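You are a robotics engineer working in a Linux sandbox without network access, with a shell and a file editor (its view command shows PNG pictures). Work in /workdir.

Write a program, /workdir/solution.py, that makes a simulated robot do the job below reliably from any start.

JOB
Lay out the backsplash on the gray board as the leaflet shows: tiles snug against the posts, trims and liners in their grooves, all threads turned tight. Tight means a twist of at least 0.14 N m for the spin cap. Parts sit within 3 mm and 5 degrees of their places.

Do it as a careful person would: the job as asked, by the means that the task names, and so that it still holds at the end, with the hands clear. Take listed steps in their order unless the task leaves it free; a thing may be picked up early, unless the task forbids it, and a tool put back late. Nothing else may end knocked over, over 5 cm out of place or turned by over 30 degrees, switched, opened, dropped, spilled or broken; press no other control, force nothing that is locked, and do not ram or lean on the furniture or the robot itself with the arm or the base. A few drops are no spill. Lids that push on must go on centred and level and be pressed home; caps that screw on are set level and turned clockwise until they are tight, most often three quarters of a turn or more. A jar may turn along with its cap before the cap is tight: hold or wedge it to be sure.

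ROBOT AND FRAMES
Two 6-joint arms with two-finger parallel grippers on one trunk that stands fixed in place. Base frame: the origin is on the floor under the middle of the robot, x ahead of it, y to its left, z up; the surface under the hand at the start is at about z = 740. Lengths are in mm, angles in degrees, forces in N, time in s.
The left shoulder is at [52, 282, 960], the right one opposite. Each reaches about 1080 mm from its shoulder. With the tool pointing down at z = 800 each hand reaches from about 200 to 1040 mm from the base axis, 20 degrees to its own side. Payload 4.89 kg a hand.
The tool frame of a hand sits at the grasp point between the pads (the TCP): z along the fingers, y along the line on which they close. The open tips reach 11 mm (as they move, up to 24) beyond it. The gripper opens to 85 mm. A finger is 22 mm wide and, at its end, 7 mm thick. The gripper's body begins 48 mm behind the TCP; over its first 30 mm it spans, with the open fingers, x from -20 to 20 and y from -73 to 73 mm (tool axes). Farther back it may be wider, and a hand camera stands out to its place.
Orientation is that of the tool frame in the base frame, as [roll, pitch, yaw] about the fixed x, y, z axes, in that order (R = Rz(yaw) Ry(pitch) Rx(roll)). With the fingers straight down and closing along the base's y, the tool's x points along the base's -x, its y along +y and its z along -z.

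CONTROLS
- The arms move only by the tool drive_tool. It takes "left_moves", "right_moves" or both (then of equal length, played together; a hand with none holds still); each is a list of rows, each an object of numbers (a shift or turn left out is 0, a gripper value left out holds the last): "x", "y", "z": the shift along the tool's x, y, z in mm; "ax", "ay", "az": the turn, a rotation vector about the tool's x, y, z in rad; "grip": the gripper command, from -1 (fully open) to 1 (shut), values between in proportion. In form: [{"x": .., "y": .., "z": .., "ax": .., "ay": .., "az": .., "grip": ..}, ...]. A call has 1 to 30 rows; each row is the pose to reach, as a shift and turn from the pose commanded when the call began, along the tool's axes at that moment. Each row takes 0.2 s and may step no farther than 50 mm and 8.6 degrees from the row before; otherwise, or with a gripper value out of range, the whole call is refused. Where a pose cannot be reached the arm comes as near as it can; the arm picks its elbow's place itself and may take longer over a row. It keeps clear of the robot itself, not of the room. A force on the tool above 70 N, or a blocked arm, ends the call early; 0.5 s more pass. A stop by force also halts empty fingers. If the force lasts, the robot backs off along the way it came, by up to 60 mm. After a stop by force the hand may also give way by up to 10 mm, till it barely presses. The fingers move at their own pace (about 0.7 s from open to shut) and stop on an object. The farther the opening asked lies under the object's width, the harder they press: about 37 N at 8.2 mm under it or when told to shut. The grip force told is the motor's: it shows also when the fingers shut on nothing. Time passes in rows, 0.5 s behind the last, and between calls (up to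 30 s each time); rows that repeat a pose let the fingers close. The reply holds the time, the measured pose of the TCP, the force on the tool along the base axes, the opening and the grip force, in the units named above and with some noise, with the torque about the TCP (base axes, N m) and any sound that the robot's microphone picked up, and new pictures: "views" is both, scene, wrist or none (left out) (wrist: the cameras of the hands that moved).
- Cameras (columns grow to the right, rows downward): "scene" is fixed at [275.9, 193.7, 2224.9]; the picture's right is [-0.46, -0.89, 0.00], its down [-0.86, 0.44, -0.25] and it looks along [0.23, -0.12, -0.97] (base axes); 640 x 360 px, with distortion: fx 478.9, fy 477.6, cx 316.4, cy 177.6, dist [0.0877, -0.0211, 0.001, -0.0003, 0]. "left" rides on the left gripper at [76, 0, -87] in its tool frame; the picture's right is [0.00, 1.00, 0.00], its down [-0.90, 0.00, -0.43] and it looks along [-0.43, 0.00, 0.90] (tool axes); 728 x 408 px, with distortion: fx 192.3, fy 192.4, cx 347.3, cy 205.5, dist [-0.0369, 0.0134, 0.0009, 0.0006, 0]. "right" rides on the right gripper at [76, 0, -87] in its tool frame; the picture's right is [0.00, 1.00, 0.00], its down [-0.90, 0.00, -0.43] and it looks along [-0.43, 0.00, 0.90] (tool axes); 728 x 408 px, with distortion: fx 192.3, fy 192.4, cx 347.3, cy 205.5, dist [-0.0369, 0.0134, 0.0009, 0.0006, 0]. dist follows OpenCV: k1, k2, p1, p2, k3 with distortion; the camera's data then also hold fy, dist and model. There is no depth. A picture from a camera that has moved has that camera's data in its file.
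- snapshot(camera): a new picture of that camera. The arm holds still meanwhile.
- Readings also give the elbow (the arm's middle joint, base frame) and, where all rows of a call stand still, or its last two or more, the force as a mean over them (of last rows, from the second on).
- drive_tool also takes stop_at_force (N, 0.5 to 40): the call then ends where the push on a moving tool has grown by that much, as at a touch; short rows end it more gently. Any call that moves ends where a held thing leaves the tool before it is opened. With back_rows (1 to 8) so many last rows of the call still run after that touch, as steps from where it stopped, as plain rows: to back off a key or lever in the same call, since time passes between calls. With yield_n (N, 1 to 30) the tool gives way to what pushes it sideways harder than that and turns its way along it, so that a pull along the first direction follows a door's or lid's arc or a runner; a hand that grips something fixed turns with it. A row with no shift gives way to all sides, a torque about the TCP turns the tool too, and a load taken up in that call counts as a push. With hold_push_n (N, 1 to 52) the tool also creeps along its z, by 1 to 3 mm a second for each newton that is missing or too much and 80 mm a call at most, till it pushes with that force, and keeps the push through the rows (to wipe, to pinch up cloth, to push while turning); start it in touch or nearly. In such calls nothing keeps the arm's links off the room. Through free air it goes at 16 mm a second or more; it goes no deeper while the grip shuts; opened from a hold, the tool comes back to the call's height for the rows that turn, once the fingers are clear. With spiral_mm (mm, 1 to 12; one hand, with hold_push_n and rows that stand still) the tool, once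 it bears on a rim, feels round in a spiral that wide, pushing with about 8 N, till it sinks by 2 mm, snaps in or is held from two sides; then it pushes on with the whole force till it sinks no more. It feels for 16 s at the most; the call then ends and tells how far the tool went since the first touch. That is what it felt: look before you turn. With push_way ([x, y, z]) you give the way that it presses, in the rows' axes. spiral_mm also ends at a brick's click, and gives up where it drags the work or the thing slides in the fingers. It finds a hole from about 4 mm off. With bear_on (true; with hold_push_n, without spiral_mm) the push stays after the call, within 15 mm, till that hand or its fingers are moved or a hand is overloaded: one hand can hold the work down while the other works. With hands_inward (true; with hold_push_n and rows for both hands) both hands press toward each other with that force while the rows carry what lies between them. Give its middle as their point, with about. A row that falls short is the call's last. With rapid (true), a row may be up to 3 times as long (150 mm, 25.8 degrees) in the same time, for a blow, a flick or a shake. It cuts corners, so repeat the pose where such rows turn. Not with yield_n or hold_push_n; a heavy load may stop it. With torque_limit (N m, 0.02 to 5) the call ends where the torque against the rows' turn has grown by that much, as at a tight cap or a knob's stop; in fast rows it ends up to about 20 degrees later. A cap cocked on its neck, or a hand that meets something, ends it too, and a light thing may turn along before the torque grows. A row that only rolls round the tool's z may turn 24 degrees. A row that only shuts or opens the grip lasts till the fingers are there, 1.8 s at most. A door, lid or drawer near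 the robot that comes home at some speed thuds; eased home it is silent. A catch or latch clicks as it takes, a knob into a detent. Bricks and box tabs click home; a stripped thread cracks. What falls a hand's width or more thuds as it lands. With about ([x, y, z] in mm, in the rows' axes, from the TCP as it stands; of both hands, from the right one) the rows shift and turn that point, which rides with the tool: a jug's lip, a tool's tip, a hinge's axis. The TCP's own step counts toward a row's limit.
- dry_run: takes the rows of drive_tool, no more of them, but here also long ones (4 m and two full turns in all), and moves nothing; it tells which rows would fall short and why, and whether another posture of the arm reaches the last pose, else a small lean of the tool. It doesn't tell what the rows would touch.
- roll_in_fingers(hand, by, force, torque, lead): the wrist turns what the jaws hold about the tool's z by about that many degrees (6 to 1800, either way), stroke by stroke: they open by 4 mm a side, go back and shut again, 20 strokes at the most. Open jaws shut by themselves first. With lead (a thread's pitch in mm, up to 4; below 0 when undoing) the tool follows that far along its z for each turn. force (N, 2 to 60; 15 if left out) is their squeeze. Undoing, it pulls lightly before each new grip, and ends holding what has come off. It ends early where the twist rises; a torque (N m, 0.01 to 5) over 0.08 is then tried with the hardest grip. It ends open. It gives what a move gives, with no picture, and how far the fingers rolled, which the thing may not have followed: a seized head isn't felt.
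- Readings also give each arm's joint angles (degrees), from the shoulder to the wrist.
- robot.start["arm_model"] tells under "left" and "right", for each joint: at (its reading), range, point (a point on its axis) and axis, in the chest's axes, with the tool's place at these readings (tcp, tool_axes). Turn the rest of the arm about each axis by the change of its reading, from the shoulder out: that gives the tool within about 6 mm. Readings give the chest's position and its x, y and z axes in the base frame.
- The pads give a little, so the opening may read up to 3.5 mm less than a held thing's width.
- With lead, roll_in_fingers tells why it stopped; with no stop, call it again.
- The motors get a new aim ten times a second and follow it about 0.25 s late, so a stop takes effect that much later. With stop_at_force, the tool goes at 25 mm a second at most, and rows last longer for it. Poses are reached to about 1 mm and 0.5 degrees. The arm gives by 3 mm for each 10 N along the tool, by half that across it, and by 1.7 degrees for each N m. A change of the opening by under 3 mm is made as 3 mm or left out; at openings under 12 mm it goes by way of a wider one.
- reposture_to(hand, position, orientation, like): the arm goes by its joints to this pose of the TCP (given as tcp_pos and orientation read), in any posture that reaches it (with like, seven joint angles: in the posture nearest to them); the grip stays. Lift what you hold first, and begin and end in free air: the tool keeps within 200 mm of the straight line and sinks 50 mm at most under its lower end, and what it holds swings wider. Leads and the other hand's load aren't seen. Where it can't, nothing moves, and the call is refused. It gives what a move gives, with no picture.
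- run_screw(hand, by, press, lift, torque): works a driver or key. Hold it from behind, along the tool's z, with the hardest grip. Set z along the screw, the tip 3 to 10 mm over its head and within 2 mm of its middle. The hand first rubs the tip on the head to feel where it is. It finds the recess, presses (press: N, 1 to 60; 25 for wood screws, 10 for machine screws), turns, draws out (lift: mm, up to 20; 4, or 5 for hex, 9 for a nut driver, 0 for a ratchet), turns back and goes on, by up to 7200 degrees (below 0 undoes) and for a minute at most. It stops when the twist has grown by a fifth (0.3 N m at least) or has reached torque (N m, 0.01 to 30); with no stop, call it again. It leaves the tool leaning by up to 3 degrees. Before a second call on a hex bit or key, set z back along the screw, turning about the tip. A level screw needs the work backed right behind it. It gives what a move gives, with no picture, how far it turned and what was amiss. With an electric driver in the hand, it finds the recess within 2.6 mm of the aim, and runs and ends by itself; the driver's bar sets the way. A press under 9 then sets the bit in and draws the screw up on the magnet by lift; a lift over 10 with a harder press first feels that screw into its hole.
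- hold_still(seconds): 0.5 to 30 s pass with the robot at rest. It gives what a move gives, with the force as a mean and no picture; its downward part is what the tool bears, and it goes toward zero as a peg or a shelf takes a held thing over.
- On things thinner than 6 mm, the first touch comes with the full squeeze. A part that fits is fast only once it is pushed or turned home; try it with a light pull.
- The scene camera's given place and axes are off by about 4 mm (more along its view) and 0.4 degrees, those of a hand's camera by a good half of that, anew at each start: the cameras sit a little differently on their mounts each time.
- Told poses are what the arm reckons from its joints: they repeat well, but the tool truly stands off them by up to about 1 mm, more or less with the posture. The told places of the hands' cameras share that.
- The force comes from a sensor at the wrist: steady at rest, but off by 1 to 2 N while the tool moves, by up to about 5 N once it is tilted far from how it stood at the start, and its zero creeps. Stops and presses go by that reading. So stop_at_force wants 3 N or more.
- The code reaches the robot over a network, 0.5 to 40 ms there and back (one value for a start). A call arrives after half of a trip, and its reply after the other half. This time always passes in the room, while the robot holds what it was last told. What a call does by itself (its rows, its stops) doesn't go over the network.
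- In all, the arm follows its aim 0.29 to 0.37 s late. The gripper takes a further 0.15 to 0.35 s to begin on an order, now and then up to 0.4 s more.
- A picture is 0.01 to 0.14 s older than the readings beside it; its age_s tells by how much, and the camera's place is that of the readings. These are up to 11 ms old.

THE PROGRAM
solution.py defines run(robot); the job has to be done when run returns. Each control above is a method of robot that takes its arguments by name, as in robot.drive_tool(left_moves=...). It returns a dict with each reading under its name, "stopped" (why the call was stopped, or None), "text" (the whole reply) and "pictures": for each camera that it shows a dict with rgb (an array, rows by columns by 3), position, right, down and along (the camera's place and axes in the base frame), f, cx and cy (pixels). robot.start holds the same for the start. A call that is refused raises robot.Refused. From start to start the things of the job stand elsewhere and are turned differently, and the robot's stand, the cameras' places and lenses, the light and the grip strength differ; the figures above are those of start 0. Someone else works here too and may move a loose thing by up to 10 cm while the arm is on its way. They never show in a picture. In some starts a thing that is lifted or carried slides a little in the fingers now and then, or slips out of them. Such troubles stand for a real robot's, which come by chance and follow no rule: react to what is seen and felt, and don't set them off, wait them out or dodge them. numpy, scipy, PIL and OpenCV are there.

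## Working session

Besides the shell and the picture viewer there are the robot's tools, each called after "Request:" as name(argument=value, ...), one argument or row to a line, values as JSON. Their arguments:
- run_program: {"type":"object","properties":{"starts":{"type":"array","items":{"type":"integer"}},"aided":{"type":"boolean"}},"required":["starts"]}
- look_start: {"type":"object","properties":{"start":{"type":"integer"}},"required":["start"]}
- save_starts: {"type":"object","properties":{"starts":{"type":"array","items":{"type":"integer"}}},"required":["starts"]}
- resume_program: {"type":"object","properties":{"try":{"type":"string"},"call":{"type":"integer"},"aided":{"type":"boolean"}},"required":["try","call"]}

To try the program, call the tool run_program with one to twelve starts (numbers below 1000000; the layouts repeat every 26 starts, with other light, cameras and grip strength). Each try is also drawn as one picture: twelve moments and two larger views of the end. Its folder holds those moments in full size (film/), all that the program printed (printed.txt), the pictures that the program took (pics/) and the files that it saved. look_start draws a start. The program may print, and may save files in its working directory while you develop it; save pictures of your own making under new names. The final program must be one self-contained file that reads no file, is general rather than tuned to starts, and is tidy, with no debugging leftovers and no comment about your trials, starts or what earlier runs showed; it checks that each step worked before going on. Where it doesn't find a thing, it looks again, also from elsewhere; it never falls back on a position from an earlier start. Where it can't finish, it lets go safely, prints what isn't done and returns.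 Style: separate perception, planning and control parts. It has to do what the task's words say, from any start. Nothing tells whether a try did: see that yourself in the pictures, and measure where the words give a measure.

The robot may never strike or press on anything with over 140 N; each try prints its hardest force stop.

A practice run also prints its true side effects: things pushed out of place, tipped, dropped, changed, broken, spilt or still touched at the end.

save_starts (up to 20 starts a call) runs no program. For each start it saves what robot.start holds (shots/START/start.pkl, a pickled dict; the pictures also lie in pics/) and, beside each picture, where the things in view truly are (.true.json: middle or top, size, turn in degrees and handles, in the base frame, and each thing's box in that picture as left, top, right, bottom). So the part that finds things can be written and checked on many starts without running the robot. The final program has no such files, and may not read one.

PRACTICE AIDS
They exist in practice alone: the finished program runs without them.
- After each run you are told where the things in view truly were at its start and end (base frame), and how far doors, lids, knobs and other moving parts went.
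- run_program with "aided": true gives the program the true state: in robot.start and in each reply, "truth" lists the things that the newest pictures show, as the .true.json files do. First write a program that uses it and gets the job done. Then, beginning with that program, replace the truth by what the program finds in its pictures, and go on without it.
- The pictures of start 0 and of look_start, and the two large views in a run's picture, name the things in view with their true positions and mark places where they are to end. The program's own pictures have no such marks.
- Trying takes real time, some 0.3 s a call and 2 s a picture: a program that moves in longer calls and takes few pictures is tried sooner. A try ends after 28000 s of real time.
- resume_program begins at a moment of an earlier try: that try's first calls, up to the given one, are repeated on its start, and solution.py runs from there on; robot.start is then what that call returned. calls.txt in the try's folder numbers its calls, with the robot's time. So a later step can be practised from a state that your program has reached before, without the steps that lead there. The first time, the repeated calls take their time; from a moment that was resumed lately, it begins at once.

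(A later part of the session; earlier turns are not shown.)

```bash
cd /workdir && cat src/d_ctrl.py | head -360
```

```text
# ======================================================================================
# Control: the hands, and the steps of the job with their checks
# ======================================================================================

WIDE = 85.0
THREAD_PITCH = 2.0
THREAD_START = 6.5    # how high over the tiles a cap rests before it is turned
SLIDES = [(x, 0, z) for z in (3, 6, 0) for x in (0, 4, -4) if x or z]    # how a load may shift in the fingers
TIGHT = 0.25    # N m; the job asks for 0.14


class Setback(Exception):
    """A step did not work out; after a new look it may be tried again."""


class Hand:
    """One arm with its gripper and its camera."""

    def __init__(self, robot, name):
        self.robot, self.name, self.readings = robot, name, dict(robot.start)
        self.anchor = np.eye(4)     # takes the poses that the arm tells into the scene
        self.mount = np.zeros(6)    # from the camera's told frame to its true one
        self.aim = self.tool        # the pose commanded last
        self.load = self.held = None

    def reading(self, name):
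        return np.array(self.readings[f'{self.name}_{name}'], float)

    @property
    def tool(self):
        return self.anchor @ pose(self.reading('tcp_pos'), rotation=turn('xyz', self.reading('orientation')))

    @property
    def gap(self):
        return float(self.reading('finger_gap'))

    def correct(self, change):
        """Takes into account that the hand stands otherwise in the scene than was thought."""
        self.anchor, self.aim = change @ self.anchor, change @ self.aim

    def send(self, steps, gap=None, **options):
        """One call, whose rows are steps from the aim. Tells whether a touch ended it."""
        rows = [dict(zip(('x', 'y', 'z', 'ax', 'ay', 'az'), np.r_[step[:3], np.radians(step[3:])].tolist()))
                for step in steps]
        if gap is not None:
            rows[0]['grip'] = 1 - 2 * min(gap, WIDE) / WIDE
        try:
            self.readings.update(self.robot.drive_tool(**{f'{self.name}_moves': rows}, **options))
        except self.robot.Refused as refusal:
            raise Setback(f'the {self.name} arm refused a move: {refusal}') from None
        stop = self.readings['stopped']
        self.aim = self.tool if stop else nudged(self.aim, steps[-1])
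        if 'hold_push_n' in options and not stop:
            self.aim = self.tool @ pose((0, 0, 0.3 * options['hold_push_n']))
        if self.load:
            part = self.load
            part.pose = self.tool @ self.held
            if self.gap < part.kind.grip_width - 5 or 'left the tool' in (stop or ''):
                self.load, part.lost = None, True
                raise Setback(f'the {part.kind.name} slipped out of the fingers')
        if stop and 'asked' not in stop:
            raise Setback(f'the {self.name} arm was {stop}')
        return bool(stop)

    def follow(self, tools, gap=None, **options):
        for first in range(0, len(tools), 20):
            if self.send([step_between(self.aim, tool) for tool in tools[first:first + 20]], gap, **options):
                return True
        return False

    def move(self, goal, gap=None):
        """A straight move through free air."""
        self.follow(path(self.name, self.aim, goal, 30 if self.load else 45) + [goal], gap)
        lag = step_between(self.aim, self.tool)
        if np.linalg.norm(lag[:3]) > 1.5 or np.linalg.norm(lag[3:]) > 0.7:
            self.aim = self.tool

    def settle(self, goal, tolerance=0.3, lever=50.0):
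        """Brings the measured pose onto the goal; a turn counts by what it does at the lever's end."""
        for _ in range(4):
            miss = step_between(self.tool, goal)
            if np.hypot(*miss[:2]) < tolerance and abs(miss[2]) < 1 and (
                    np.radians(abs(miss[3:])) * [40, 0.5 * lever, lever] < tolerance).all():
                break
            self.move(nudged(self.aim, miss))
        self.aim = nudged(goal, np.clip(step_between(goal, self.tool), -0.3, 0.3) * [0, 0, 1, 0, 0, 0])

    def feel(self, *goals, stride=1.5, force=4.0):
        """Slow straight moves that end at a touch; tells whether there was one."""
        legs = zip((self.aim, *goals), goals)
        return self.follow([tool for leg in legs for tool in path(self.name, *leg, stride)], stop_at_force=force)

    def grip(self, gap):
        self.send([np.zeros(6)], gap)

    def release(self, gap):
        self.load = None
        self.grip(gap)

    def twist(self, angle, pace, **options):
        """Turns about the tool's z, clockwise if positive; tells whether the torque ended it."""
        count = int(np.ceil(abs(angle) / pace))
        return self.send([np.r_[np.zeros(5), angle * share] for share in np.arange(1, count + 1) / count], **options)


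class Job:
    """The whole task: looks at the table, then fills one place after the other."""

    def __init__(self, robot):
        self.robot = robot
        self.hands = {name: Hand(robot, name) for name in HANDS}
        self.scene = Scene()
        self.slots = []

    # ---------------------------------------------------------------- moving about

    def travel(self, hand, goal, gap=None):
        other = next(each for each in self.hands.values() if each is not hand)
        things = self.scene.things(hand.load) + hand_solids(other.tool, other.gap)
        route = plan_route(hand.name, hand.aim, goal, max(hand.gap, gap or 0), things, hand.load, hand.held)
        if route is None:
            raise Setback(f'no free way for the {hand.name} hand')
        for index, tool in enumerate(route):
            hand.move(tool, gap if index or len(route) == 1 else None)

    def rise(self, hand):
        """Straight up, until the hand and its load are clear."""
        hand.move(plan_hover(hand.aim, hand.gap, self.scene.things(hand.load), hand.load, hand.held))

    def park(self, hand):
        place = upright((450, 600 * HANDS[hand.name], 1000))
        if np.linalg.norm(hand.aim[:3, 3] - place[:3, 3]) > 20:
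            self.travel(hand, place, WIDE)

    def use(self, name):
        """Clears the other hand out of the way."""
        for hand in self.hands.values():
            if hand.name != name:
                self.park(hand)
        return self.hands[name]

    def nearest_hand(self, point):
        """The hand that is at work if it reaches round the point with ease, else the one on that side."""
        busy = min(self.hands.values(), key=lambda hand: abs(hand.aim[1, 3]))
        beyond = upright(np.r_[point[:2], BOARD_Z + 60] + [50, -60 * HANDS[busy.name], 0])
        return busy.name if reaches(busy.name, beyond) else 'left' if point[1] > 0 else 'right'

    # ---------------------------------------------------------------- looking

    def look(self, hand):
        """A new picture. Where it shows enough of the board, the hand is brought into line with that."""
        data = self.robot.snapshot(camera=hand.name)['pictures'][hand.name]
        blinds = [(gripper(round(each.gap)), each.tool) for each in self.hands.values()]
        picture = Picture(data, hand.anchor, hand.mount, blinds)
        if self.slots:
            change = align(picture, self.scene)
            picture.move(change)
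            hand.correct(change)
        return picture

    def look_at(self, point, yaw=0.0, height=115.0, name=None):
        hand = self.use(name or self.nearest_hand(point))
        view = plan_view(hand.name, point, yaw, height, self.scene.things())
        if view is None:
            raise Setback(f'no view of {point[:2].round()}')
        self.travel(hand, view, WIDE)
        return self.look(hand)

    def look_over(self, part, name, yaw, height):
        """A picture of a part; the long trim only fits in from high up and crosswise."""
        if part.kind.standing is LONG_TRIM:
            yaw, height = wrap(yaw_of(part.pose) + 90, 180), 150
        return self.look_at(part.pose[:3, 3], yaw, height, name)

    def survey(self, views):
        """Pictures of the whole table; each view is a place, a yaw and a lean for the left hand."""
        pictures = []
        for name, side in HANDS.items():
            hand = self.use(name) if self.slots else self.hands[name]
            for (x, y, z), yaw, lean in views:
                point = np.array([x, side * y, z], float)
                tool = upright(point, side * yaw) @ pose(rotation=turn('y', -lean))
                if reaches(name, tool) and clearance(hand_solids(tool, WIDE), self.scene.things()) > 12:
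                    self.travel(hand, tool, WIDE)
                    pictures.append((hand, self.look(hand)))
        return pictures

    def calibrate_hand(self, hand):
        """Feels how high the board is for this hand, then finds how its camera is mounted."""
        board = self.scene.board
        spot = upright(apply(board, (-86, 0, tip_reach(0))), yaw_of(board))
        self.travel(hand, shifted(spot, 70 * UP))
        hand.move(shifted(spot, 40 * UP), 0)
        hand.feel(shifted(spot, 6 * UP), stride=5)
        if hand.feel(shifted(spot, -6 * UP), stride=1, force=3) and abs(hand.tool[2, 3] - spot[2, 3]) < 4:
            log('touch', hand.name, hand.tool[2, 3] - spot[2, 3], hand.reading('wrist_force'))  # DEV
            hand.correct(pose((spot[2, 3] - hand.tool[2, 3]) * UP))
        hand.move(shifted(spot, 50 * UP))
        pictures = []
        for x, y, yaw in ((0, 0, -90), (-30, 90, -20), (-30, -90, 20), (0, 0, 90)):
            self.travel(hand, upright(apply(board, (x, y, 100)), yaw_of(board) + yaw), WIDE)
            pictures.append(self.look(hand))
        mount, seen, support = calibrate(pictures, board)
        log('calibrated', hand.name, mount, seen[:3, 3], yaw_of(seen), tilt_of(seen), support)  # DEV
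        if support < 0.4:
            raise Setback(f'the {hand.name} camera could not be calibrated')
        hand.mount = mount
        return pose(seen[:3, 3], yaw_of(seen))

    def read_leaflet(self):
        board = self.scene.board
        for ahead, aside, height in ((160, 0, 208), (140, -80, 190), (120, 70, 230), (60, 0, 250)):
            hand = self.use(self.nearest_hand(board[:3, 3]))
            self.travel(hand, upright(apply(board, (ahead, aside, height))) @ pose(rotation=turn('y', -25)), WIDE)
            picture = self.look(hand)
            leaflet = find_leaflet([picture], board)
            pattern = leaflet is not None and read_pattern(picture, leaflet)
            if pattern:
                self.scene.leaflet = leaflet
                return pattern, picture
        raise Setback('the leaflet could not be read')

    def prepare(self):
        """Finds the board, the leaflet and the parts, and plans the places."""
        views = []
        for round_of_views in SURVEYS:
            views += self.survey(round_of_views)
            self.scene.board = find_board([picture for _, picture in views])
            if self.scene.board is not None:
                break
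        else:
            raise Setback('the board was not found')
        for index, name in enumerate(HANDS):
            hand = self.use(name)
            seen = self.calibrate_hand(hand)
            if index == 0:
                self.scene.board = seen
            hand.correct(self.scene.board @ inverse(seen))
        for hand, picture in views:
            picture.frame = hand.anchor @ nudged(picture.told, hand.mount)
        pattern, picture = self.read_leaflet()
        self.slots = plan_slots(self.scene.board, pattern)
        add_missing(self.scene, self.slots, [picture for _, picture in views] + [picture])
        log('pattern', pattern, len(self.scene.parts), 'parts')  # DEV

    def trace(self, part):
        """Looks from three sides at the place where a part was lost, and finds it there if it can."""
        point, pictures = np.r_[part.pose[:2, 3], BOARD_Z], []
        name = self.nearest_hand(point)
        for yaw in (-70, 0, 70):
            with contextlib.suppress(Setback):
                pictures.append(self.look_at(point, yaw, 140 + part.kind.length / 8, name))
        guesses = [part.pose] + [slot.pose for slot in self.slots if slot.part is part]
        area = (point[:2], 170 + part.kind.length / 2)
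        fit = pictures and find_fallen(pictures, part.kind, area, self.scene.things(), guesses)
        if fit:
            part.kind, part.pose, part.lost = fit.kind, levelled(fit.pose), False
            review(self.scene, pictures)
        log('traced', part.kind.name, 'TOPPLED' * part.kind.toppled, fit and (round(yaw_of(fit.pose)), fit.pose[:3, 3], round(tilt_of(fit.pose)), round(fit.score, 2)), truth_of(part))  # DEV

    def search(self, kind):
        """Looks for the lost parts where they were last; for the kind that is needed, all over the table."""
        scene, lost = self.scene, [part for part in self.scene.parts if part.lost]
        for part in lost:
            self.trace(part)
        if any(clearance([(part.kind.solid, part.pose)], [(BOARD, scene.board)]) < 30 for part in lost):
            self.audit(self.slots)
        scene.parts = [part for part in scene.parts if part not in lost or not part.lost]
        for views in SURVEYS:
            if shortfall(scene, self.slots, kind) <= 0:
                return
            pictures = [picture for _, picture in self.survey(views)]
            review(scene, pictures)
            scene.parts = [part for part in scene.parts if not part.lost]
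            add_missing(scene, self.slots, pictures)
            fit = shortfall(scene, self.slots, kind) > 0 and find_fallen(pictures, kind, WORK_AREA, scene.things())
            if fit:
                scene.parts.append(Part(fit.kind, levelled(fit.pose)))
        if not scene.loose(kind):
            raise Setback(f'no {kind.name} was found')

    def inspect(self, hand, slot):
        """Lifts the hand off the part that it has just moved, and looks how that lies."""
        part = slot.part
        self.rise(hand)
        picture = self.look_over(part, hand.name, yaw_of(hand.aim @ DOWN), 75)
        fit = fit_placed([picture], part, slot.pose, self.scene.things(part))
        part.pose, part.lost = fit.pose, fit.score < SURE
        log('inspect', round(fit.score, 2), slot.error(fit.pose), truth_of(part))  # DEV
        if part.lost:
            raise Setback(f'the {part.kind.name} is not where it was put')

    def accept(self, slot):
        """Counts the part as placed if it was seen to sit well; otherwise it is looked for anew."""
        slot.part.placed = slot.holds(slot.part.pose)
        if not slot.part.placed:
            slot.part.lost = True
            raise Setback(f'the {slot.kind.name} does not sit right')

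    def audit(self, slots):
        """Looks over the board; a part that no longer sits in its place has to be put there again."""
        pictures = [self.look_at(apply(self.scene.board, (0, y, 0)), 0, 130) for y in (110, -110)]
        for slot in slots:
            part, things = slot.part, self.scene.things(slot.part)
            if slot.done and any(in_view(picture, part, things) for picture in pictures):
                fit = fit_placed(pictures, part, slot.pose, things)
                log('audit', slot.name, round(fit.score, 2), slot.error(fit.pose), truth_of(part))  # DEV
                if fit.score < SURE or not slot.holds(fit.pose):
                    closer = [self.look_over(part, None, yaw, 90) for yaw in (-45, 45)]
                    fit = fit_placed(closer, part, slot.pose, things)
                    log('   closer', round(fit.score, 2), slot.error(fit.pose), truth_of(part))  # DEV
                    part.pose, part.lost = fit.pose, fit.score < 0.75 * SURE
                    part.placed = not part.lost and slot.holds(fit.pose)

    # ---------------------------------------------------------------- taking a part and setting it down

    def approach(self, part, grasp, slot):
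        """Brings the open hand over the part, looking from afar and from near by. Returns the grasp."""
        for _ in range(4):
            hand = self.hands[grasp.hand]
            far = self.look_over(part, hand.name, yaw_of(grasp.tool(part.pose) @ DOWN),
                                 150 if part.kind.standing in BARS else 115)
            review(self.scene, [far], part)
            if part.lost:
                raise Setback(f'the {part.kind.name} is not where it was')
            grasp = plan_grasp(part.kind, part.pose, slot, self.scene.things(part))
            if grasp is None:
                raise Setback(f'the {part.kind.name} cannot be gripped')
            if grasp.hand == hand.name:
                hand.grip(grasp.gap)
                self.travel(hand, shifted(grasp.hover(part.pose), 4 * UP))
                if confirm(self.scene, part, far, self.look(hand)):
                    return grasp
        raise Setback(f'the {part.kind.name} does not stay in sight')

    def close_on(self, part, grasp, frame):
        """Goes in from over a part that is at this pose, and grips it."""
        hand, kind, tool = self.hands[grasp.hand], grasp.kind, grasp.tool(frame)
        log('take', kind.name, hand.name, frame[:3, 3], round(yaw_of(frame)), 'gap', grasp.gap, 'height', grasp.height, 'lean', round(180 - tilt_of(tool)), truth_of(part))  # DEV
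        hand.settle(grasp.hover(frame), 0.6)
        leeway = np.clip(kind.height - grasp.height - 6, 2, 4)    # stopping this high still gives a good hold
        if hand.feel(tool, stride=5, force=5) and step_between(hand.tool, tool)[2] > leeway:
            hand.move(grasp.hover(frame))
            raise Setback(f'the fingers met something beside the {kind.name}')
        hand.grip(0)
        log('gripped', hand.gap, step_between(hand.tool, tool), hand.reading('wrist_force'))  # DEV
        if not -4.5 < hand.gap - kind.grip_width < 2.5:
            hand.grip(grasp.gap)
            hand.move(grasp.hover(frame))
            raise Setback(f'the fingers missed the {kind.name}')
        hand.load, hand.held = part, shifted(grasp.held, step_between(hand.tool, tool)[:3] * [1, 0, 1])
        part.kind, part.pose = kind, hand.tool @ hand.held

    def hand_over(self, grasp):
        """Passes a toppled bar to the other hand, which can hold it upright. Returns that hand's grasp."""
        giver = self.hands[grasp.hand]
        part = giver.load
        frame, onward = plan_handover(grasp, self.scene.things(part))
```

```bash
cd /workdir && sed -n 361,660p src/d_ctrl.py
```

```text
        taker = self.hands[onward.hand]
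        self.rise(giver)
        self.travel(giver, frame @ inverse(giver.held))
        standing = as_standing(part.kind, part.pose)
        taker.grip(onward.gap)
        self.travel(taker, onward.hover(standing) @ pose((0, 0, -40)))
        try:
            self.close_on(part, onward, standing)
            giver.release(grasp.kind.grip_width + 16)
        finally:
            empty = taker if giver.load else giver
            empty.move(empty.aim @ pose((0, 0, -70)))
            self.park(empty)
        return onward

    def take(self, part, grasp, slot):
        """Picks the part up; if that fails, it has to be looked for anew. Returns the hand and its grasp."""
        try:
            grasp = self.approach(part, grasp, slot)
            self.close_on(part, grasp, part.pose)
        except Setback:
            part.lost, part.misses = True, part.misses + 1
            raise
        part.misses = 0
        if grasp.kind.toppled:
            grasp = self.hand_over(grasp)
        return self.hands[grasp.hand], grasp

    def carry(self, hand, place):
        """Brings the load over a place. Returns the tool's pose for setting it down there."""
        part, things = hand.load, self.scene.things(hand.load)
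        tools = placing_tools(hand.name, part.kind, place, hand.held)
        if not tools:
            raise Setback(f'the place for the {part.kind.name} is out of reach')
        self.rise(hand)
        self.travel(hand, plan_hover(tools[0], hand.gap, things, part, hand.held))
        return tools[0]

    def line_up(self, hand, place, slides=SLIDES):
        """Looks how the load sits in the fingers. Returns the tool's pose for putting it onto the place."""
        part, picture = hand.load, self.look(hand)
        before = hand.held  # DEV
        hand.held = fit_held(picture, part.kind, hand.tool, hand.held, self.scene.things(part), slides)
        part.pose = hand.tool @ hand.held
        log('held', step_between(before, hand.held), truth_of(part))  # DEV
        tools = [place @ pose(yaw=yaw) @ inverse(hand.held) for yaw in range(0, 360, part.kind.period)]
        return min(tools, key=lambda tool: np.linalg.norm(step_between(hand.tool, tool)[3:]))

    def lower(self, hand, goal, level=0.0, force=4.0):
        """Down to just over the level of the first touch, then on by feel. Returns the height over the goal."""
        hand.settle(shifted(goal, (hand.tool[2, 3] - goal[2, 3]) * UP), 1.0)
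        if not hand.feel(shifted(goal, (level + 3) * UP), stride=4, force=force):
            hand.settle(shifted(goal, (level + 3) * UP), 0.3, max(50, hand.load.kind.length / 2))
            hand.feel(shifted(goal, -3 * UP), force=force)
        log('lowered', step_between(goal, hand.tool), hand.reading('wrist_force'), hand.reading('wrist_torque'))  # DEV
        return hand.tool[2, 3] - goal[2, 3]

    def set_down(self, hand, place, goal):
        """Lowers the load onto a level place and lets go. A firm touch levels a bar that hangs askew."""
        part = hand.load
        if self.lower(hand, goal, force=8 if part.kind in BARS else 4) > 8:
            raise Setback(f'something is in the way of the {part.kind.name}')
        hand.release(part.kind.grip_width + (6 if part.kind in TILES.values() else 10))
        part.pose = pose((*part.pose[:2, 3], place[2, 3]), yaw_of(part.pose))
        hand.move(hand.aim @ pose((0, 0, -15 - part.kind.height / 2)))

    def set_aside(self, hand, slot):
        """Puts the load down on a free spot of the table."""
        part = hand.load
        spot = plan_stopover(hand.name, part, hand.held, slot, self.scene.things(part))
        if spot is None:
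            raise Setback(f'no free spot for the {part.kind.name}')
        self.rise(hand)
        goal = spot @ inverse(hand.held)
        self.travel(hand, plan_hover(goal, hand.gap, self.scene.things(part), part, hand.held))
        self.set_down(hand, spot, goal)
        self.rise(hand)

    # ---------------------------------------------------------------- putting a part in its place

    def bring(self, slot, grasp):
        """Fetches the part to its landing, or to a spot from which it can be taken there."""
        hand, grasp = self.take(slot.part, grasp, slot)
        if not grasp.serves(slot):
            self.set_aside(hand, slot)
        elif slot.kind is CAP:
            self.start_thread(hand, slot)
            self.tighten(hand, slot)
        elif slot.kind in TILES.values():
            self.carry(hand, slot.landing)
            self.set_down(hand, slot.landing, self.line_up(hand, slot.landing))
            self.inspect(hand, slot)
        else:
            self.set_down(hand, slot.landing, self.carry(hand, slot.landing))
            self.rise(hand)

    def rub_in(self, hand, goal, length, width):
        """Rubs round an ellipse with a light push, till the load drops in. Returns the height left."""
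        sway = np.degrees(min(1.2 * width / hand.load.kind.length, 0.06))
        pressed = shifted(goal, (hand.tool[2, 3] - goal[2, 3] - 2) * UP)
        hand.follow([pressed] + [nudged(pressed, np.r_[length * np.cos(angle), width * np.sin(angle), 0,
                                                       0, 0, sway * np.sin(2 * angle)])
                                 for angle in np.linspace(0, 2 * np.pi, 9)] + [pressed])
        hand.move(shifted(hand.tool, 0.5 * UP))
        hand.feel(shifted(hand.aim, (goal[2, 3] - 3 - hand.aim[2, 3]) * UP))
        log('rubbed', length, step_between(goal, hand.tool), hand.reading('wrist_force'), hand.reading('wrist_torque'))  # DEV
        return hand.tool[2, 3] - goal[2, 3]

    def insert(self, slot, grasp):
        """Lifts a post or a bar from its landing into its recess, and feels that it has gone down."""
        part = slot.part
        hand, _ = self.take(part, grasp, slot)
        hand.move(shifted(hand.aim, 4 * UP))
        goal = self.line_up(hand, slot.pose, slides=())
        height = self.lower(hand, goal, RECESS_DEPTH)
        for width in (1.0, 1.5, 2.2):
            if 0.8 < height < 7:
                height = self.rub_in(hand, goal, width * (1 if part.kind is POST else 1.7), width)
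        if height > 0.8:
            hand.move(shifted(hand.aim, 7 * UP))
            self.set_down(hand, slot.landing, self.line_up(hand, slot.landing, slides=()))
            raise Setback(f'the {part.kind.name} did not go in')
        hand.release(part.kind.grip_width + 10)
        self.inspect(hand, slot)
        self.accept(slot)

    def push_home(self, slot):
        """Pushes a tile against the posts with the sides of the fingers, until it is seen to be snug."""
        part, board = slot.part, self.scene.board
        for _ in range(4):
            if plan_push('left', slot, part.pose, board) is None or not slot.is_ready(part.pose):
                break
            hand = self.use(self.nearest_hand(slot.pose[:3, 3]))
            gap, (first, *rest) = plan_push(hand.name, slot, part.pose, board)
            self.travel(hand, plan_hover(first, gap + 6, self.scene.things()), gap)
            if not hand.feel(first, stride=5, force=5):
                hand.settle(first)
                hand.feel(*rest, force=10)
                log('pushed', step_between(rest[-1], hand.tool), hand.reading('wrist_force'))  # DEV
                back = rest[-1][:3, 0] * np.sign(rest[-1][:3, 0] @ (first - rest[-1])[:3, 3])
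                part.pose = shifted(slot.pose, back * max(0, back @ (hand.tool - rest[-1])[:3, 3] - 1))
                hand.move(shifted(hand.aim, 4 * back))
            self.inspect(hand, slot)
        self.accept(slot)

    def start_thread(self, hand, slot):
        """Sets the cap that the hand holds over its post's stem, down to where the thread begins.

        A cap that lands on top of the stem tells by that how high it sits in the fingers.
        """
        stem_top = POST.height - RECESS_DEPTH - TILE_THICKNESS
        slides = [(0, 0, z) for z in (-4, 3, 6)]
        for _ in range(3):
            self.carry(hand, slot.pose)
            goal = self.line_up(hand, slot.pose, slides)
            height = self.lower(hand, goal, stem_top)
            for radius in (0.8, 1.4, 2.2):
                if stem_top - 8 < height < stem_top + 8:
                    height = self.rub_in(hand, goal, radius, radius)
            if height <= stem_top - 8:
                return
            hand.held = shifted(hand.held, [0, 0, np.clip(height - stem_top + 0.3, -8, 8)])
            slides = [(x, 0, 0) for x in (-4, 4)]
        raise Setback(f'the {slot.name} does not go onto its post')

    def tighten(self, hand, slot):
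        """Turns the cap between the fingers clockwise, half a turn at a time, until it bears the twist."""
        part, hand.load = hand.load, None
        level = slot.pose[:3, 3] + (CAP.pinch_heights[0] + tip_reach(CAP.grip_width)) * UP
        height = np.clip(part.pose[2, 3] - slot.pose[2, 3], 0.5, THREAD_START)
        try:
            for _ in range(12):
                yaw = yaw_of(hand.tool @ DOWN)
                hand.send([np.r_[0, 0, -2, 0, 0, 0]], 48)
                if posture(hand.name, hand.tool)[1] > 35:
                    hand.twist(-180, 23)
                    hand.aim, yaw = hand.tool, yaw + 180
                hand.settle(upright(level + height * UP, yaw), 0.6)
                hand.grip(0)
                if abs(hand.gap - CAP.grip_width) > 4:
                    raise Setback(f'the {slot.name} is not between the fingers')
                angle = min(130 - posture(hand.name, hand.tool)[1], 200)
                height = max(height - THREAD_PITCH * angle / 360, 0.5)
                if hand.twist(angle, 8, torque_limit=0.1, hold_push_n=4) and hand.twist(30, 1.5, torque_limit=0.3):
                    hand.twist(2, 2)
                    log('tight?', hand.reading('wrist_torque'), hand.tool[2, 3] - level[2], hand.gap)  # DEV
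                    if hand.reading('wrist_torque')[2] > TIGHT:
                        hand.twist(-2, 2)
                        break
                log('stroke', round(angle), hand.tool[:3, 3] - level, hand.reading('wrist_torque'), hand.gap)  # DEV
            else:
                raise Setback(f'the {slot.name} does not get tight')
        finally:
            part.pose = pose(slot.pose[:3, 3] + (height - 0.5) * UP, yaw_of(hand.tool @ hand.held))
            hand.grip(48)
        part.pose[2, 3] = slot.pose[2, 3]
        self.inspect(hand, slot)
        self.accept(slot)

    # ---------------------------------------------------------------- the job as a whole

    def advance(self, slot):
        """Takes the next step toward filling a place, by where its part is seen to lie."""
        if any(part.lost for part in self.scene.parts) or not self.scene.loose(slot.kind):
            return self.search(slot.kind)
        chosen = slot.part in self.scene.loose(slot.kind) and not slot.part.kind.toppled
        if chosen and slot.kind in TILES.values() and slot.is_ready(slot.part.pose):
            return self.push_home(slot)
        if chosen and slot.kind is not CAP and slot.holds(slot.part.pose):
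            return self.accept(slot)
        part, grasp = plan_fetch(self.scene, slot)
        if part is None or part.misses >= 2:
            return self.free_part(slot)
        slot.part = part
        if part.kind.toppled or slot.kind in TILES.values() or not slot.is_ready(part.pose):
            self.bring(slot, grasp)
        elif slot.kind is CAP:
            self.tighten(self.take(part, grasp, slot)[0], slot)
        else:
            self.insert(slot, grasp)

    def drag(self, part, name, tool, shift):
        """Presses the shut fingers lightly on a flat part and slides it along."""
        hand = self.use(name)
        self.travel(hand, shifted(tool, 30 * UP), 0)
        part.lost = True
        if hand.feel(shifted(tool, -4 * UP), stride=3):
            hand.follow(path(name, hand.aim, shifted(hand.aim, shift), 6),
                        hold_push_n=7, push_way=(-UP @ tool[:3, :3]).tolist())
            log('dragged', shift, hand.tool[:3, 3] - tool[:3, 3], hand.reading('wrist_force'))  # DEV
            part.pose = shifted(part.pose, shift)
        hand.move(shifted(hand.aim, 35 * UP))

    def free_part(self, slot):
        """For a part that cannot be gripped: sets aside what hems it in, or slides it into the open."""
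        for part in self.scene.loose(slot.kind):
            part.misses = 0
        if plan := plan_clearing(self.scene, slot, self.slots):
            self.set_aside(self.take(*plan)[0], plan[2])
        elif plan := plan_drag(self.scene, slot):
            self.drag(*plan)
        else:
            for part in self.scene.loose(slot.kind):
                part.lost = True
            raise Setback(f'no {slot.kind.name} can be gripped')

    def recover(self, slot):
        """After a setback: empties the hands and lifts them clear, also of a part that has fallen."""
        for hand in self.hands.values():
            with contextlib.suppress(Setback):
                if hand.load:
                    self.set_aside(hand, slot)
            with contextlib.suppress(Setback):
                if not hand.load and hand.aim[2, 3] < BOARD_Z + 100:
                    hand.move(shifted(hand.aim, 45 * UP))
                self.rise(hand)

    def work(self):
        """Fills the places in their order, and looks over the board after the tiles and at the end."""
        split = [slot.kind for slot in self.slots].index(CAP)
        stages = {stage[-1]: stage for stage in (self.slots[:split], self.slots[split:])}
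        steps = collections.Counter()
        while not all(slot.done for slot in self.slots):
            slot = next(slot for slot in self.slots if not slot.done)
            steps[slot] += 1
            if steps[slot] > 24:
                raise Setback(f'the {slot.name} could not be fitted')
            log('==', slot.name)  # DEV
            try:
                self.advance(slot)
                if slot.done and slot in stages:
                    self.audit(stages[slot])
            except Setback as setback:
                print(f'{slot.name}: {setback}')
                self.recover(slot)

    def finish(self):
        """Leaves the hands empty and clear, and tells what is not done."""
        for hand in self.hands.values():
            with contextlib.suppress(Setback):
                if hand.load:
                    hand.feel(shifted(hand.aim, -150 * UP), stride=4)
                    hand.release(hand.gap + 10)
                self.rise(hand)
                self.park(hand)
        missing = [slot.name for slot in self.slots if not slot.done] if self.slots else ['the whole job']
        print('Not done: ' + ', '.join(missing) if missing else 'Done.')


def run(robot):
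    job = Job(robot)
    try:
        job.prepare()
        job.work()
    except Exception as trouble:    # whatever it was, the hands have to let go safely
        print(f'Giving up: {trouble}')
    job.finish()
```

```bash
cd /workdir && cat src/c_plan.py
```

```text
# ======================================================================================
# Planning: the places to fill, reach, clearance, grasps and routes
# ======================================================================================

HANDS = {'left': 1, 'right': -1}    # the sign of y on each hand's side
DOWN = pose(rotation=np.diag([-1.0, 1.0, -1.0]))
EASY_SPAN, FULL_SPAN = 803.0, 813.0    # shoulder to wrist: for fine work, and at the most
BAR_HOLD = 16.0    # finger tips over a bar's underside, so that they stay above the tiles
SURVEYS = (    # rounds of views for the left hand, mirrored for the right: place, yaw and lean
    [((540, 330, 990), 0, 0), ((740, 330, 990), 0, 0), ((880, 330, 990), 0, 15)],
    [((420, 480, 930), 20, 0), ((680, 540, 930), 20, 0), ((900, 450, 940), 0, 25), ((800, 150, 970), 0, 15),
     ((620, 150, 950), -30, 0), ((400, 150, 930), -30, 0)])


class Slot:
    """A place on the board that is to be filled.

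    Its part is first set down on the landing, beside the place, and goes in from there.
    """

    def __init__(self, name, kind, board, position, yaw, aside):
        self.name, self.kind = name, kind
        self.pose = board @ pose(position, yaw)
        self.landing = board @ pose(np.add(position, aside), yaw)
        self.at_end = abs(position[1]) > TILE_PITCH
        self.part = None    # the part that has been chosen for it

    @property
    def done(self):
        return bool(self.part and self.part.placed and self.holds(self.part.pose))

    def error(self, frame, place=None):
        """Shift and turn from this place to a part's pose, in the place's axes."""
        place = self.pose if place is None else place
        return min((step_between(place, frame @ pose(yaw=yaw)) for yaw in range(0, 360, self.kind.period)),
                   key=lambda step: np.linalg.norm(step[3:]))

    def holds(self, frame):
        """Whether a part at this pose sits well in the place."""
        error = self.error(frame)
        turned = np.linalg.norm(error[3:5] if self.kind is CAP else error[3:])
        return np.linalg.norm(error[:3]) < 2.4 and turned < 4

    def is_ready(self, frame):
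        """Whether a part at this pose only has to be pushed, lifted or screwed in."""
        if self.kind is CAP:
            return (abs(self.error(frame)[:3]) < [3.5, 3.5, 12]).all()
        if self.kind in TILES.values():
            outside = self.at_end and np.linalg.norm(self.error(frame)[1:3]) < 6
            return (abs(self.error(frame)) < [20 if outside else 3, 24, 2.5, 4, 4, 7]).all()
        return (abs(self.error(frame, self.landing)) < [12, 6, 1.7, 2.5, 2.5, 10]).all()


def plan_slots(board, pattern):
    """The places in the leaflet's order."""
    sides, low = ('left', 'middle', 'right'), RECESS_DEPTH
    rows = [(f'{side} post', POST, (0, y, -low), 0, (-35.5, 0, low)) for side, y in zip(sides, POCKETS_Y)]
    rows += [(f'{"back" if x > 0 else "front"} tile {index % 4 + 1} ({colour})', TILES[colour],
              (x, y, 0), 90, (18 if x > 0 else -11, 0, 0))
             for index, (colour, (x, y)) in enumerate(zip(pattern, TILE_PLACES))]
    rows += [(f'{side} spin cap', CAP, (0, y, TILE_THICKNESS), 0, (0, 0, 0)) for side, y in zip(sides, POCKETS_Y)]
    rows += [(f'{side} short trim', SHORT_TRIM, (0, 212.5 * sign, -low), 0, (0, 14 * sign, low))
             for side, sign in HANDS.items()]
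    rows += [('long trim', LONG_TRIM, (-59.5, 0, -low), 90, (-16, 0, low))]
    rows += [(f'{side} liner', LINER, (61.5, 102.5 * sign, -low), 90, (19, 0, low)) for side, sign in HANDS.items()]
    return [Slot(name, kind, board, *place) for name, kind, *place in rows]


def posture(hand, tool):
    """The distance from shoulder to wrist and the last joint's angle that a tool pose needs."""
    wrist = tool[:3, 3] - 242 * tool[:3, 2] - [60, 420 * HANDS[hand], 960]
    heading = np.arctan2(wrist[1], wrist[0]) + HANDS[hand] * np.arcsin(134 / max(np.hypot(*wrist[:2]), 135))
    ahead, aside = np.array([np.cos(heading), np.sin(heading), 0]), np.array([-np.sin(heading), np.cos(heading), 0])
    link = unit(np.cross(tool[:3, 2], aside))
    wrist = wrist - 100 * link
    roll = np.degrees(np.arctan2(tool[:3, 1] @ link, -tool[:3, 0] @ link))
    return np.hypot(wrist @ ahead, wrist[2]), roll


def reaches(hand, tool, span=EASY_SPAN, wrist_turn=165):
    needed, roll = posture(hand, tool)
    return 170 < needed < span and abs(roll) < wrist_turn


def upright(position, yaw=0.0):
    """The tool pointing down; with a yaw of zero its camera is on the robot's side."""
    return pose(position, yaw) @ DOWN


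def leaned(tool, hand, angle, pivot):
    """The tool tipped about the pivot, so that it points farther away from its shoulder."""
    away = unit((pivot - [60, 420 * HANDS[hand], 0]) * [1, 1, 0])
    rotation = Rotation.from_rotvec(angle * np.cross(away, UP), degrees=True).as_matrix()
    return pose(pivot, rotation=rotation) @ shifted(tool, -pivot)


def path(hand, start, goal, stride, swing=8.0):
    """Evenly spaced poses to the goal; the wrist turns the way that its joint allows."""
    roll = posture(hand, goal)[1] - posture(hand, start)[1]
    rest = step_between(start, goal @ pose(yaw=-roll))[3:]
    shift = goal[:3, 3] - start[:3, 3]
    turned = np.linalg.norm(rest + [0, 0, roll]) if abs(roll) < 30 else np.linalg.norm(rest) + abs(roll)
    count = int(max(1, np.ceil(np.linalg.norm(shift) / stride), np.ceil(turned / swing)))
    return [shifted(nudged(start, np.r_[0, 0, 0, rest * share]) @ pose(yaw=roll * share), shift * share)
            for share in np.arange(1, count + 1) / count]


def clearance(moving, things):
    """The least distance between two lists of (solid, pose), as far as it is under 40 mm."""
    least = 40.0
    for solid, frame in moving:
        points = apply(frame, solid.points)
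        for other, place in things:
            theirs = apply(place, other.points)
            near = ((points > theirs.min(0) - least) & (points < theirs.max(0) + least)).all(1)
            if near.any():
                least = min(least, other.distance(place, points[near]).min())
            near = ((theirs > points.min(0) - least) & (theirs < points.max(0) + least)).all(1)
            if near.any():
                least = min(least, solid.distance(frame, theirs[near]).min())
    return least


def hand_solids(tool, gap, load=None, held=None):
    """The hand with its load; that counts twice, also as it would hang after sliding a little."""
    solids = [(gripper(round(gap)), tool), (CAMERA, tool)]
    if load:
        solids += [(load.kind.solid, shifted(tool @ held, -sag * UP)) for sag in (0, 2 + 0.02 * load.kind.length)]
    return solids


def over_table(solids):
    return min(apply(frame, solid.corners)[:, 2].min() for solid, frame in solids) - TABLE_Z


def plan_hover(tool, gap, things, load=None, held=None):
    """The tool raised until the hand and its load are clear; beside something tall, less room will do."""
    for margin, rise in itertools.product((11, 5, -20), range(0, 100, 3)):
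        solids = hand_solids(shifted(tool, rise * UP), gap, load, held)
        if over_table(solids) > 12 and clearance(solids, things) > margin:
            break
    return shifted(tool, rise * UP)


def plan_route(hand, start, goal, gap, things, load=None, held=None):
    """Waypoints up, across and down: as low as the things allow, and round the leaflet if need be.

    A long way leads over the height of the loose parts, since any of them may have been moved.
    """
    floor = 10 if np.linalg.norm(goal[:2, 3] - start[:2, 3]) < 40 else 30

    def free(legs, margin):
        for first, second in zip(legs, legs[1:]):
            for tool in [first] + path(hand, first, second, 20):
                solids = hand_solids(tool, gap, load, held)
                if (not reaches(hand, tool, FULL_SPAN + 2) or over_table(solids) < floor
                        or clearance(solids, things) < margin):
                    return False
        return True

    for margin in (9, 4):
        if free([start, goal], margin):
            return [goal]
        for rise in (0, 10, 22, 36, 55, 80, 120):
            first, last = (shifted(tool, UP * (rise + max(start[2, 3], goal[2, 3]) - tool[2, 3]))
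                           for tool in (start, goal))
            back = [shifted(tool, [min(0, 760 - tool[0, 3]), 0, 0]) for tool in (first, last)]
            for legs in ([first, last], [first, back[0], last], [first, back[1], last], [first, *back, last]):
                if free(legs, margin):
                    legs = [start] + legs + [goal]
                    return [tool for before, tool in zip(legs, legs[1:]) if abs(tool - before).max() > 1e-3]
    return None


def plan_view(hand, point, yaw, height, things):
    """A pose that shows the point just in front of the open fingers, or None."""
    for turn_by, lean in itertools.product((0, 30, -30, 60, -60, 90, -90), range(0, 46, 5)):
        tool = leaned(upright(point + height * UP, yaw + turn_by), hand, lean, point)
        if reaches(hand, tool) and clearance(hand_solids(tool, 85), things) > 12:
            return tool
    return None


class Grasp:
    """How a hand takes a part: `held` is the part's pose in the tool frame once it is gripped."""

    def __init__(self, hand, kind, height, yaw, offset=0, pitch=0, roll=0, spare=22):
        self.hand, self.kind, self.gap = hand, kind, kind.grip_width + spare
        self.square = pitch == roll == 0
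        dip = np.sin(np.radians([abs(pitch), abs(roll)]))
        self.height = height + 11 * dip[0] + (spare / 2 + 7) * dip[1]
        tip = pose((0, 0, -tip_reach(kind.grip_width)))
        self.held = inverse(pose((offset, 0, self.height), yaw) @ pose(rotation=turn('y', pitch)) @ DOWN @ tip)
        self._rolled = pose((0, 0, kind.width / 2 * dip[1]), rotation=turn('x', roll))

    def tool(self, frame):
        """The tool's pose for gripping the part where it lies."""
        return frame @ self._rolled @ inverse(self.held)

    def hover(self, frame):
        """The tool's pose before it goes in, with the finger tips just over the part."""
        return self.tool(frame) @ pose((0, 0, min(self.height - self.kind.height, -10) - 18))

    def room(self, frame, things):
        """The open hand's clearance on its way in."""
        tool = self.tool(frame)
        if over_table(hand_solids(tool, self.kind.grip_width)) < 1.5:
            return -1.0
        return min(clearance(hand_solids(place, self.gap), things)
                   for place in (tool, tool @ pose((0, 0, -15)), self.hover(frame)))

    def serves(self, slot):
        """Whether the part can go straight to its place in this grasp."""
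        return self.square and self.kind is slot.kind and bool(
            placing_tools(self.hand, self.kind, slot.landing, self.held))


def placing_tools(hand, kind, place, held):
    """The tool poses that would put a held part onto a place, the easiest first."""
    tools = [place @ pose(yaw=yaw) @ inverse(held) for yaw in range(0, 360, kind.period)]
    return sorted((tool for tool in tools if reaches(hand, tool)), key=lambda tool: abs(posture(hand, tool)[1]))


def grasp_choices(kind, frame, slot):
    """Grasps that the arms can reach: first the square ones, then the leaning ones, the simplest first."""
    offsets = [0] if kind.small else [0, 10, -10, 20, -20] + ([40, -40] if kind is LINER else [])
    skews = {POST: (0, 25, -25), CAP: (CAP_FLATS, -CAP_FLATS)}.get(kind, [0])
    yaws = [yaw + skew for yaw in range(0, 360, kind.period) for skew in skews]
    heights = [BAR_HOLD] if kind in BARS and slot.is_ready(frame) else kind.pinch_heights
    rolls = range(-24, 25, 6) if kind in BARS else [0]
    if kind.toppled:
        offsets, rolls = [20, -20], [-6, 0, 6]
    for leans in ([(0, 0)], [lean for lean in itertools.product(range(-48, 49, 8), rolls) if any(lean)]):
        ranked = []
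        for hand, height, yaw, offset, lean in itertools.product(HANDS, heights, yaws, offsets, leans):
            grasp = Grasp(hand, kind, height, yaw, offset, *lean)
            tool = grasp.tool(frame)
            if reaches(hand, tool):
                span, roll = posture(hand, tool)
                cost = (abs(lean[0]) + 2.5 * abs(lean[1]) + 0.2 * abs(offset) + 0.3 * height
                        + 2 * (yaw % kind.period != 0) + abs(roll) / 60 + span / 100
                        - HANDS[hand] * frame[1, 3] / 40 + 100 * (not grasp.serves(slot)))
                ranked.append((cost, hand, (height, yaw, offset, *lean)))
        yield from sorted(ranked)[:150]


def plan_handover(grasp, things):
    """Where to hold a toppled bar out, aslant, and how the other hand grips it there by its sides; or None."""
    kind, taker = grasp.kind, next(hand for hand in HANDS if hand != grasp.hand)
    for x, yaw, height in itertools.product((450, 550, 650), (0, 25, -25), (90, 140)):
        frame = pose((x, 0, TABLE_Z + height), 90 - 90 * HANDS[taker] + yaw) @ pose(rotation=turn('x', 45))
        tool, standing = frame @ inverse(grasp.held), as_standing(kind, frame)
        giver = hand_solids(tool, kind.grip_width + 16)
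        if not reaches(grasp.hand, tool, wrist_turn=150) or over_table(giver) < 35 or clearance(giver, things) < 15:
            continue
        for offset, its_yaw in itertools.product((25, -25), (0, 180)):
            onward = Grasp(taker, kind.standing, 7, its_yaw, offset)
            if reaches(taker, onward.tool(standing), wrist_turn=120) and onward.room(standing, things + giver) > 4:
                return frame, onward
    return None


def plan_grasp(kind, frame, slot, things):
    """The simplest grasp with room around it; failing that, the one with the most room."""
    best, most = None, 0.5
    for _, hand, choice in grasp_choices(kind, frame, slot):
        for spare in (22, 14, 8):
            grasp = Grasp(hand, kind, *choice, spare)
            room = min(grasp.room(frame, things), spare / 2 - 1)
            if kind.toppled and room > 0 and plan_handover(grasp, things) is None:
                break
            if room > 3.5 or (room > 1.8 and choice[0] > 12 and spare > 8):
                return grasp
            if room > most:
                best, most = grasp, room
    return best


def plan_fetch(scene, slot):
    """The loose part to use for a place, with a grasp: the one chosen before, else the easiest."""
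    options = []
    for part in scene.loose(slot.kind):
        grasp = plan_grasp(part.kind, part.pose, slot, scene.things(part))
        if grasp:
            way = np.linalg.norm(part.pose[:3, 3] - slot.pose[:3, 3]) + 500 * (not grasp.serves(slot))
            options.append((0 if part is slot.part else way, part, grasp))
    return min(options, key=lambda option: option[0])[1:] if options else (None, None)


def plan_clearing(scene, slot, slots):
    """A loose part that hems in the one that a place needs, with a grasp and a place of its own."""
    for part, other in itertools.product(scene.loose(slot.kind), scene.parts):
        if other is part or other.placed or other.lost or clearance(
                [(part.kind.solid, part.pose)], [(other.kind.solid, other.pose)]) > 35:
            continue
        rest = [thing for thing in scene.things(part) if thing[1] is not other.pose]
        its_slot = next(each for each in slots if each.kind is other.kind.standing and not each.done)
        grasp = plan_grasp(other.kind, other.pose, its_slot, scene.things(other))
        if grasp and plan_grasp(part.kind, part.pose, slot, rest):
            return other, grasp, its_slot
    return None


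def plan_drag(scene, slot):
    """How to slide a flat part to where the fingers get round it: the part, a hand, its pose on top, the shift."""
    for part, distance, angle in itertools.product(scene.loose(slot.kind), (15, 30, 50, 80, 120), range(0, 360, 30)):
        kind, things, shift = part.kind, scene.things(part), distance * turn('z', angle)[:, 0]
        if kind.height > kind.width or kind.small:
            continue
        goal = shifted(part.pose, shift)
        rooms = [clearance([(kind.solid, shifted(part.pose, share * shift + 4 * UP))], things)
                 for share in np.linspace(0, 1, 9)]
        grasps = [Grasp(hand, kind, 2, yaw) for hand in HANDS for yaw in (0, 180)]
        if min(rooms) < min(rooms[0], 3) - 0.2 or tilt_of(resting_pose(kind, goal, things)) > 2 or not any(
                reaches(grasp.hand, grasp.tool(goal), EASY_SPAN - 10) and grasp.room(goal, things) > 5
                for grasp in grasps):
            continue
        top = apply(part.pose, (0, 0, kind.height))
        for lean, hand in itertools.product(range(0, 46, 5), sorted(HANDS, key=lambda hand: -HANDS[hand] * top[1])):
            tool = leaned(upright(top), hand, lean, top)
            tips = apply(tool, gripper(0).corners)
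            tool = shifted(tool, top - tips[tips[:, 2] < tips[:, 2].min() + 1].mean(0))
            if all(reaches(hand, place) and clearance(hand_solids(place, 0), things) > 3
                   for place in path(hand, shifted(tool, -0.1 * shift), shifted(tool, shift), 10)):
                return part, hand, tool, shift
    return None


def plan_stopover(hand, part, held, slot, things):
    """A free spot on the table, near the held part, from which it can go straight to its place."""
    here, kind = part.pose[:2, 3], part.kind
    spots = [(np.hypot(x - here[0], y - here[1]) + 2 * abs(turn_by), x, y, turn_by)
             for x in range(420, 920, 20) for y in range(-480, 481, 30) for turn_by in (0, 15, -15, 40, -40)]
    for _, x, y, turn_by in sorted(spots):
        frame = pose((x, y, TABLE_Z), yaw_of(part.pose) + turn_by)
        tool = frame @ inverse(held)
        if not reaches(hand, tool) or clearance([(kind.solid, frame)], things) < 24:
            continue
        onward = (Grasp(other, kind, kind.pinch_heights[0], yaw)
                  for other in HANDS for yaw in range(0, 360, kind.period))
        if clearance(hand_solids(tool, kind.grip_width + 16), things) > 8 and any(
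                reaches(grasp.hand, grasp.tool(frame), EASY_SPAN - 15) and grasp.serves(slot)
                and grasp.room(frame, things) > 6 for grasp in onward):
            return frame
    return None


def plan_push(hand, slot, frame, board):
    """The next push that a tile needs to be snug: the fingers' gap and the tool's waypoints; or None.

    The push toward the posts first steers the tile into line with the gap between their fins.
    """
    place = apply(inverse(board), slot.pose[:3, 3])
    outline = apply(inverse(board) @ frame, rectangle(100, 50) @ np.eye(2, 3))
    for axis, half, gap in ((0, 25, 50), (1, 50, 20)):
        side = np.sign(place[axis])
        proud = np.sort(side * outline[:, axis])[-2:] - abs(place[axis]) - half
        if proud.max() > 1.3 if axis == 0 else proud.mean() > 0.9 and slot.at_end:
            outward = side * board[:3, axis]
            end = slot.pose[:3, 3] + (half + 10.4) * outward + (3 + tip_reach(gap)) * UP
            last = min((upright(end, yaw_of(board) + 90 * axis + yaw) for yaw in (0, 180)),
                       key=lambda tool: abs(posture(hand, tool)[1]))
            astray = (outline[:, 1].mean() - place[1]) * board[:3, 1] * (axis == 0 and proud.mean() > 4)
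            return gap, [shifted(last, (proud.max() + 5) * outward + 2.5 * astray),
                         shifted(last, max(proud.mean() - 3, 0.5) * outward), last]
    return None
```

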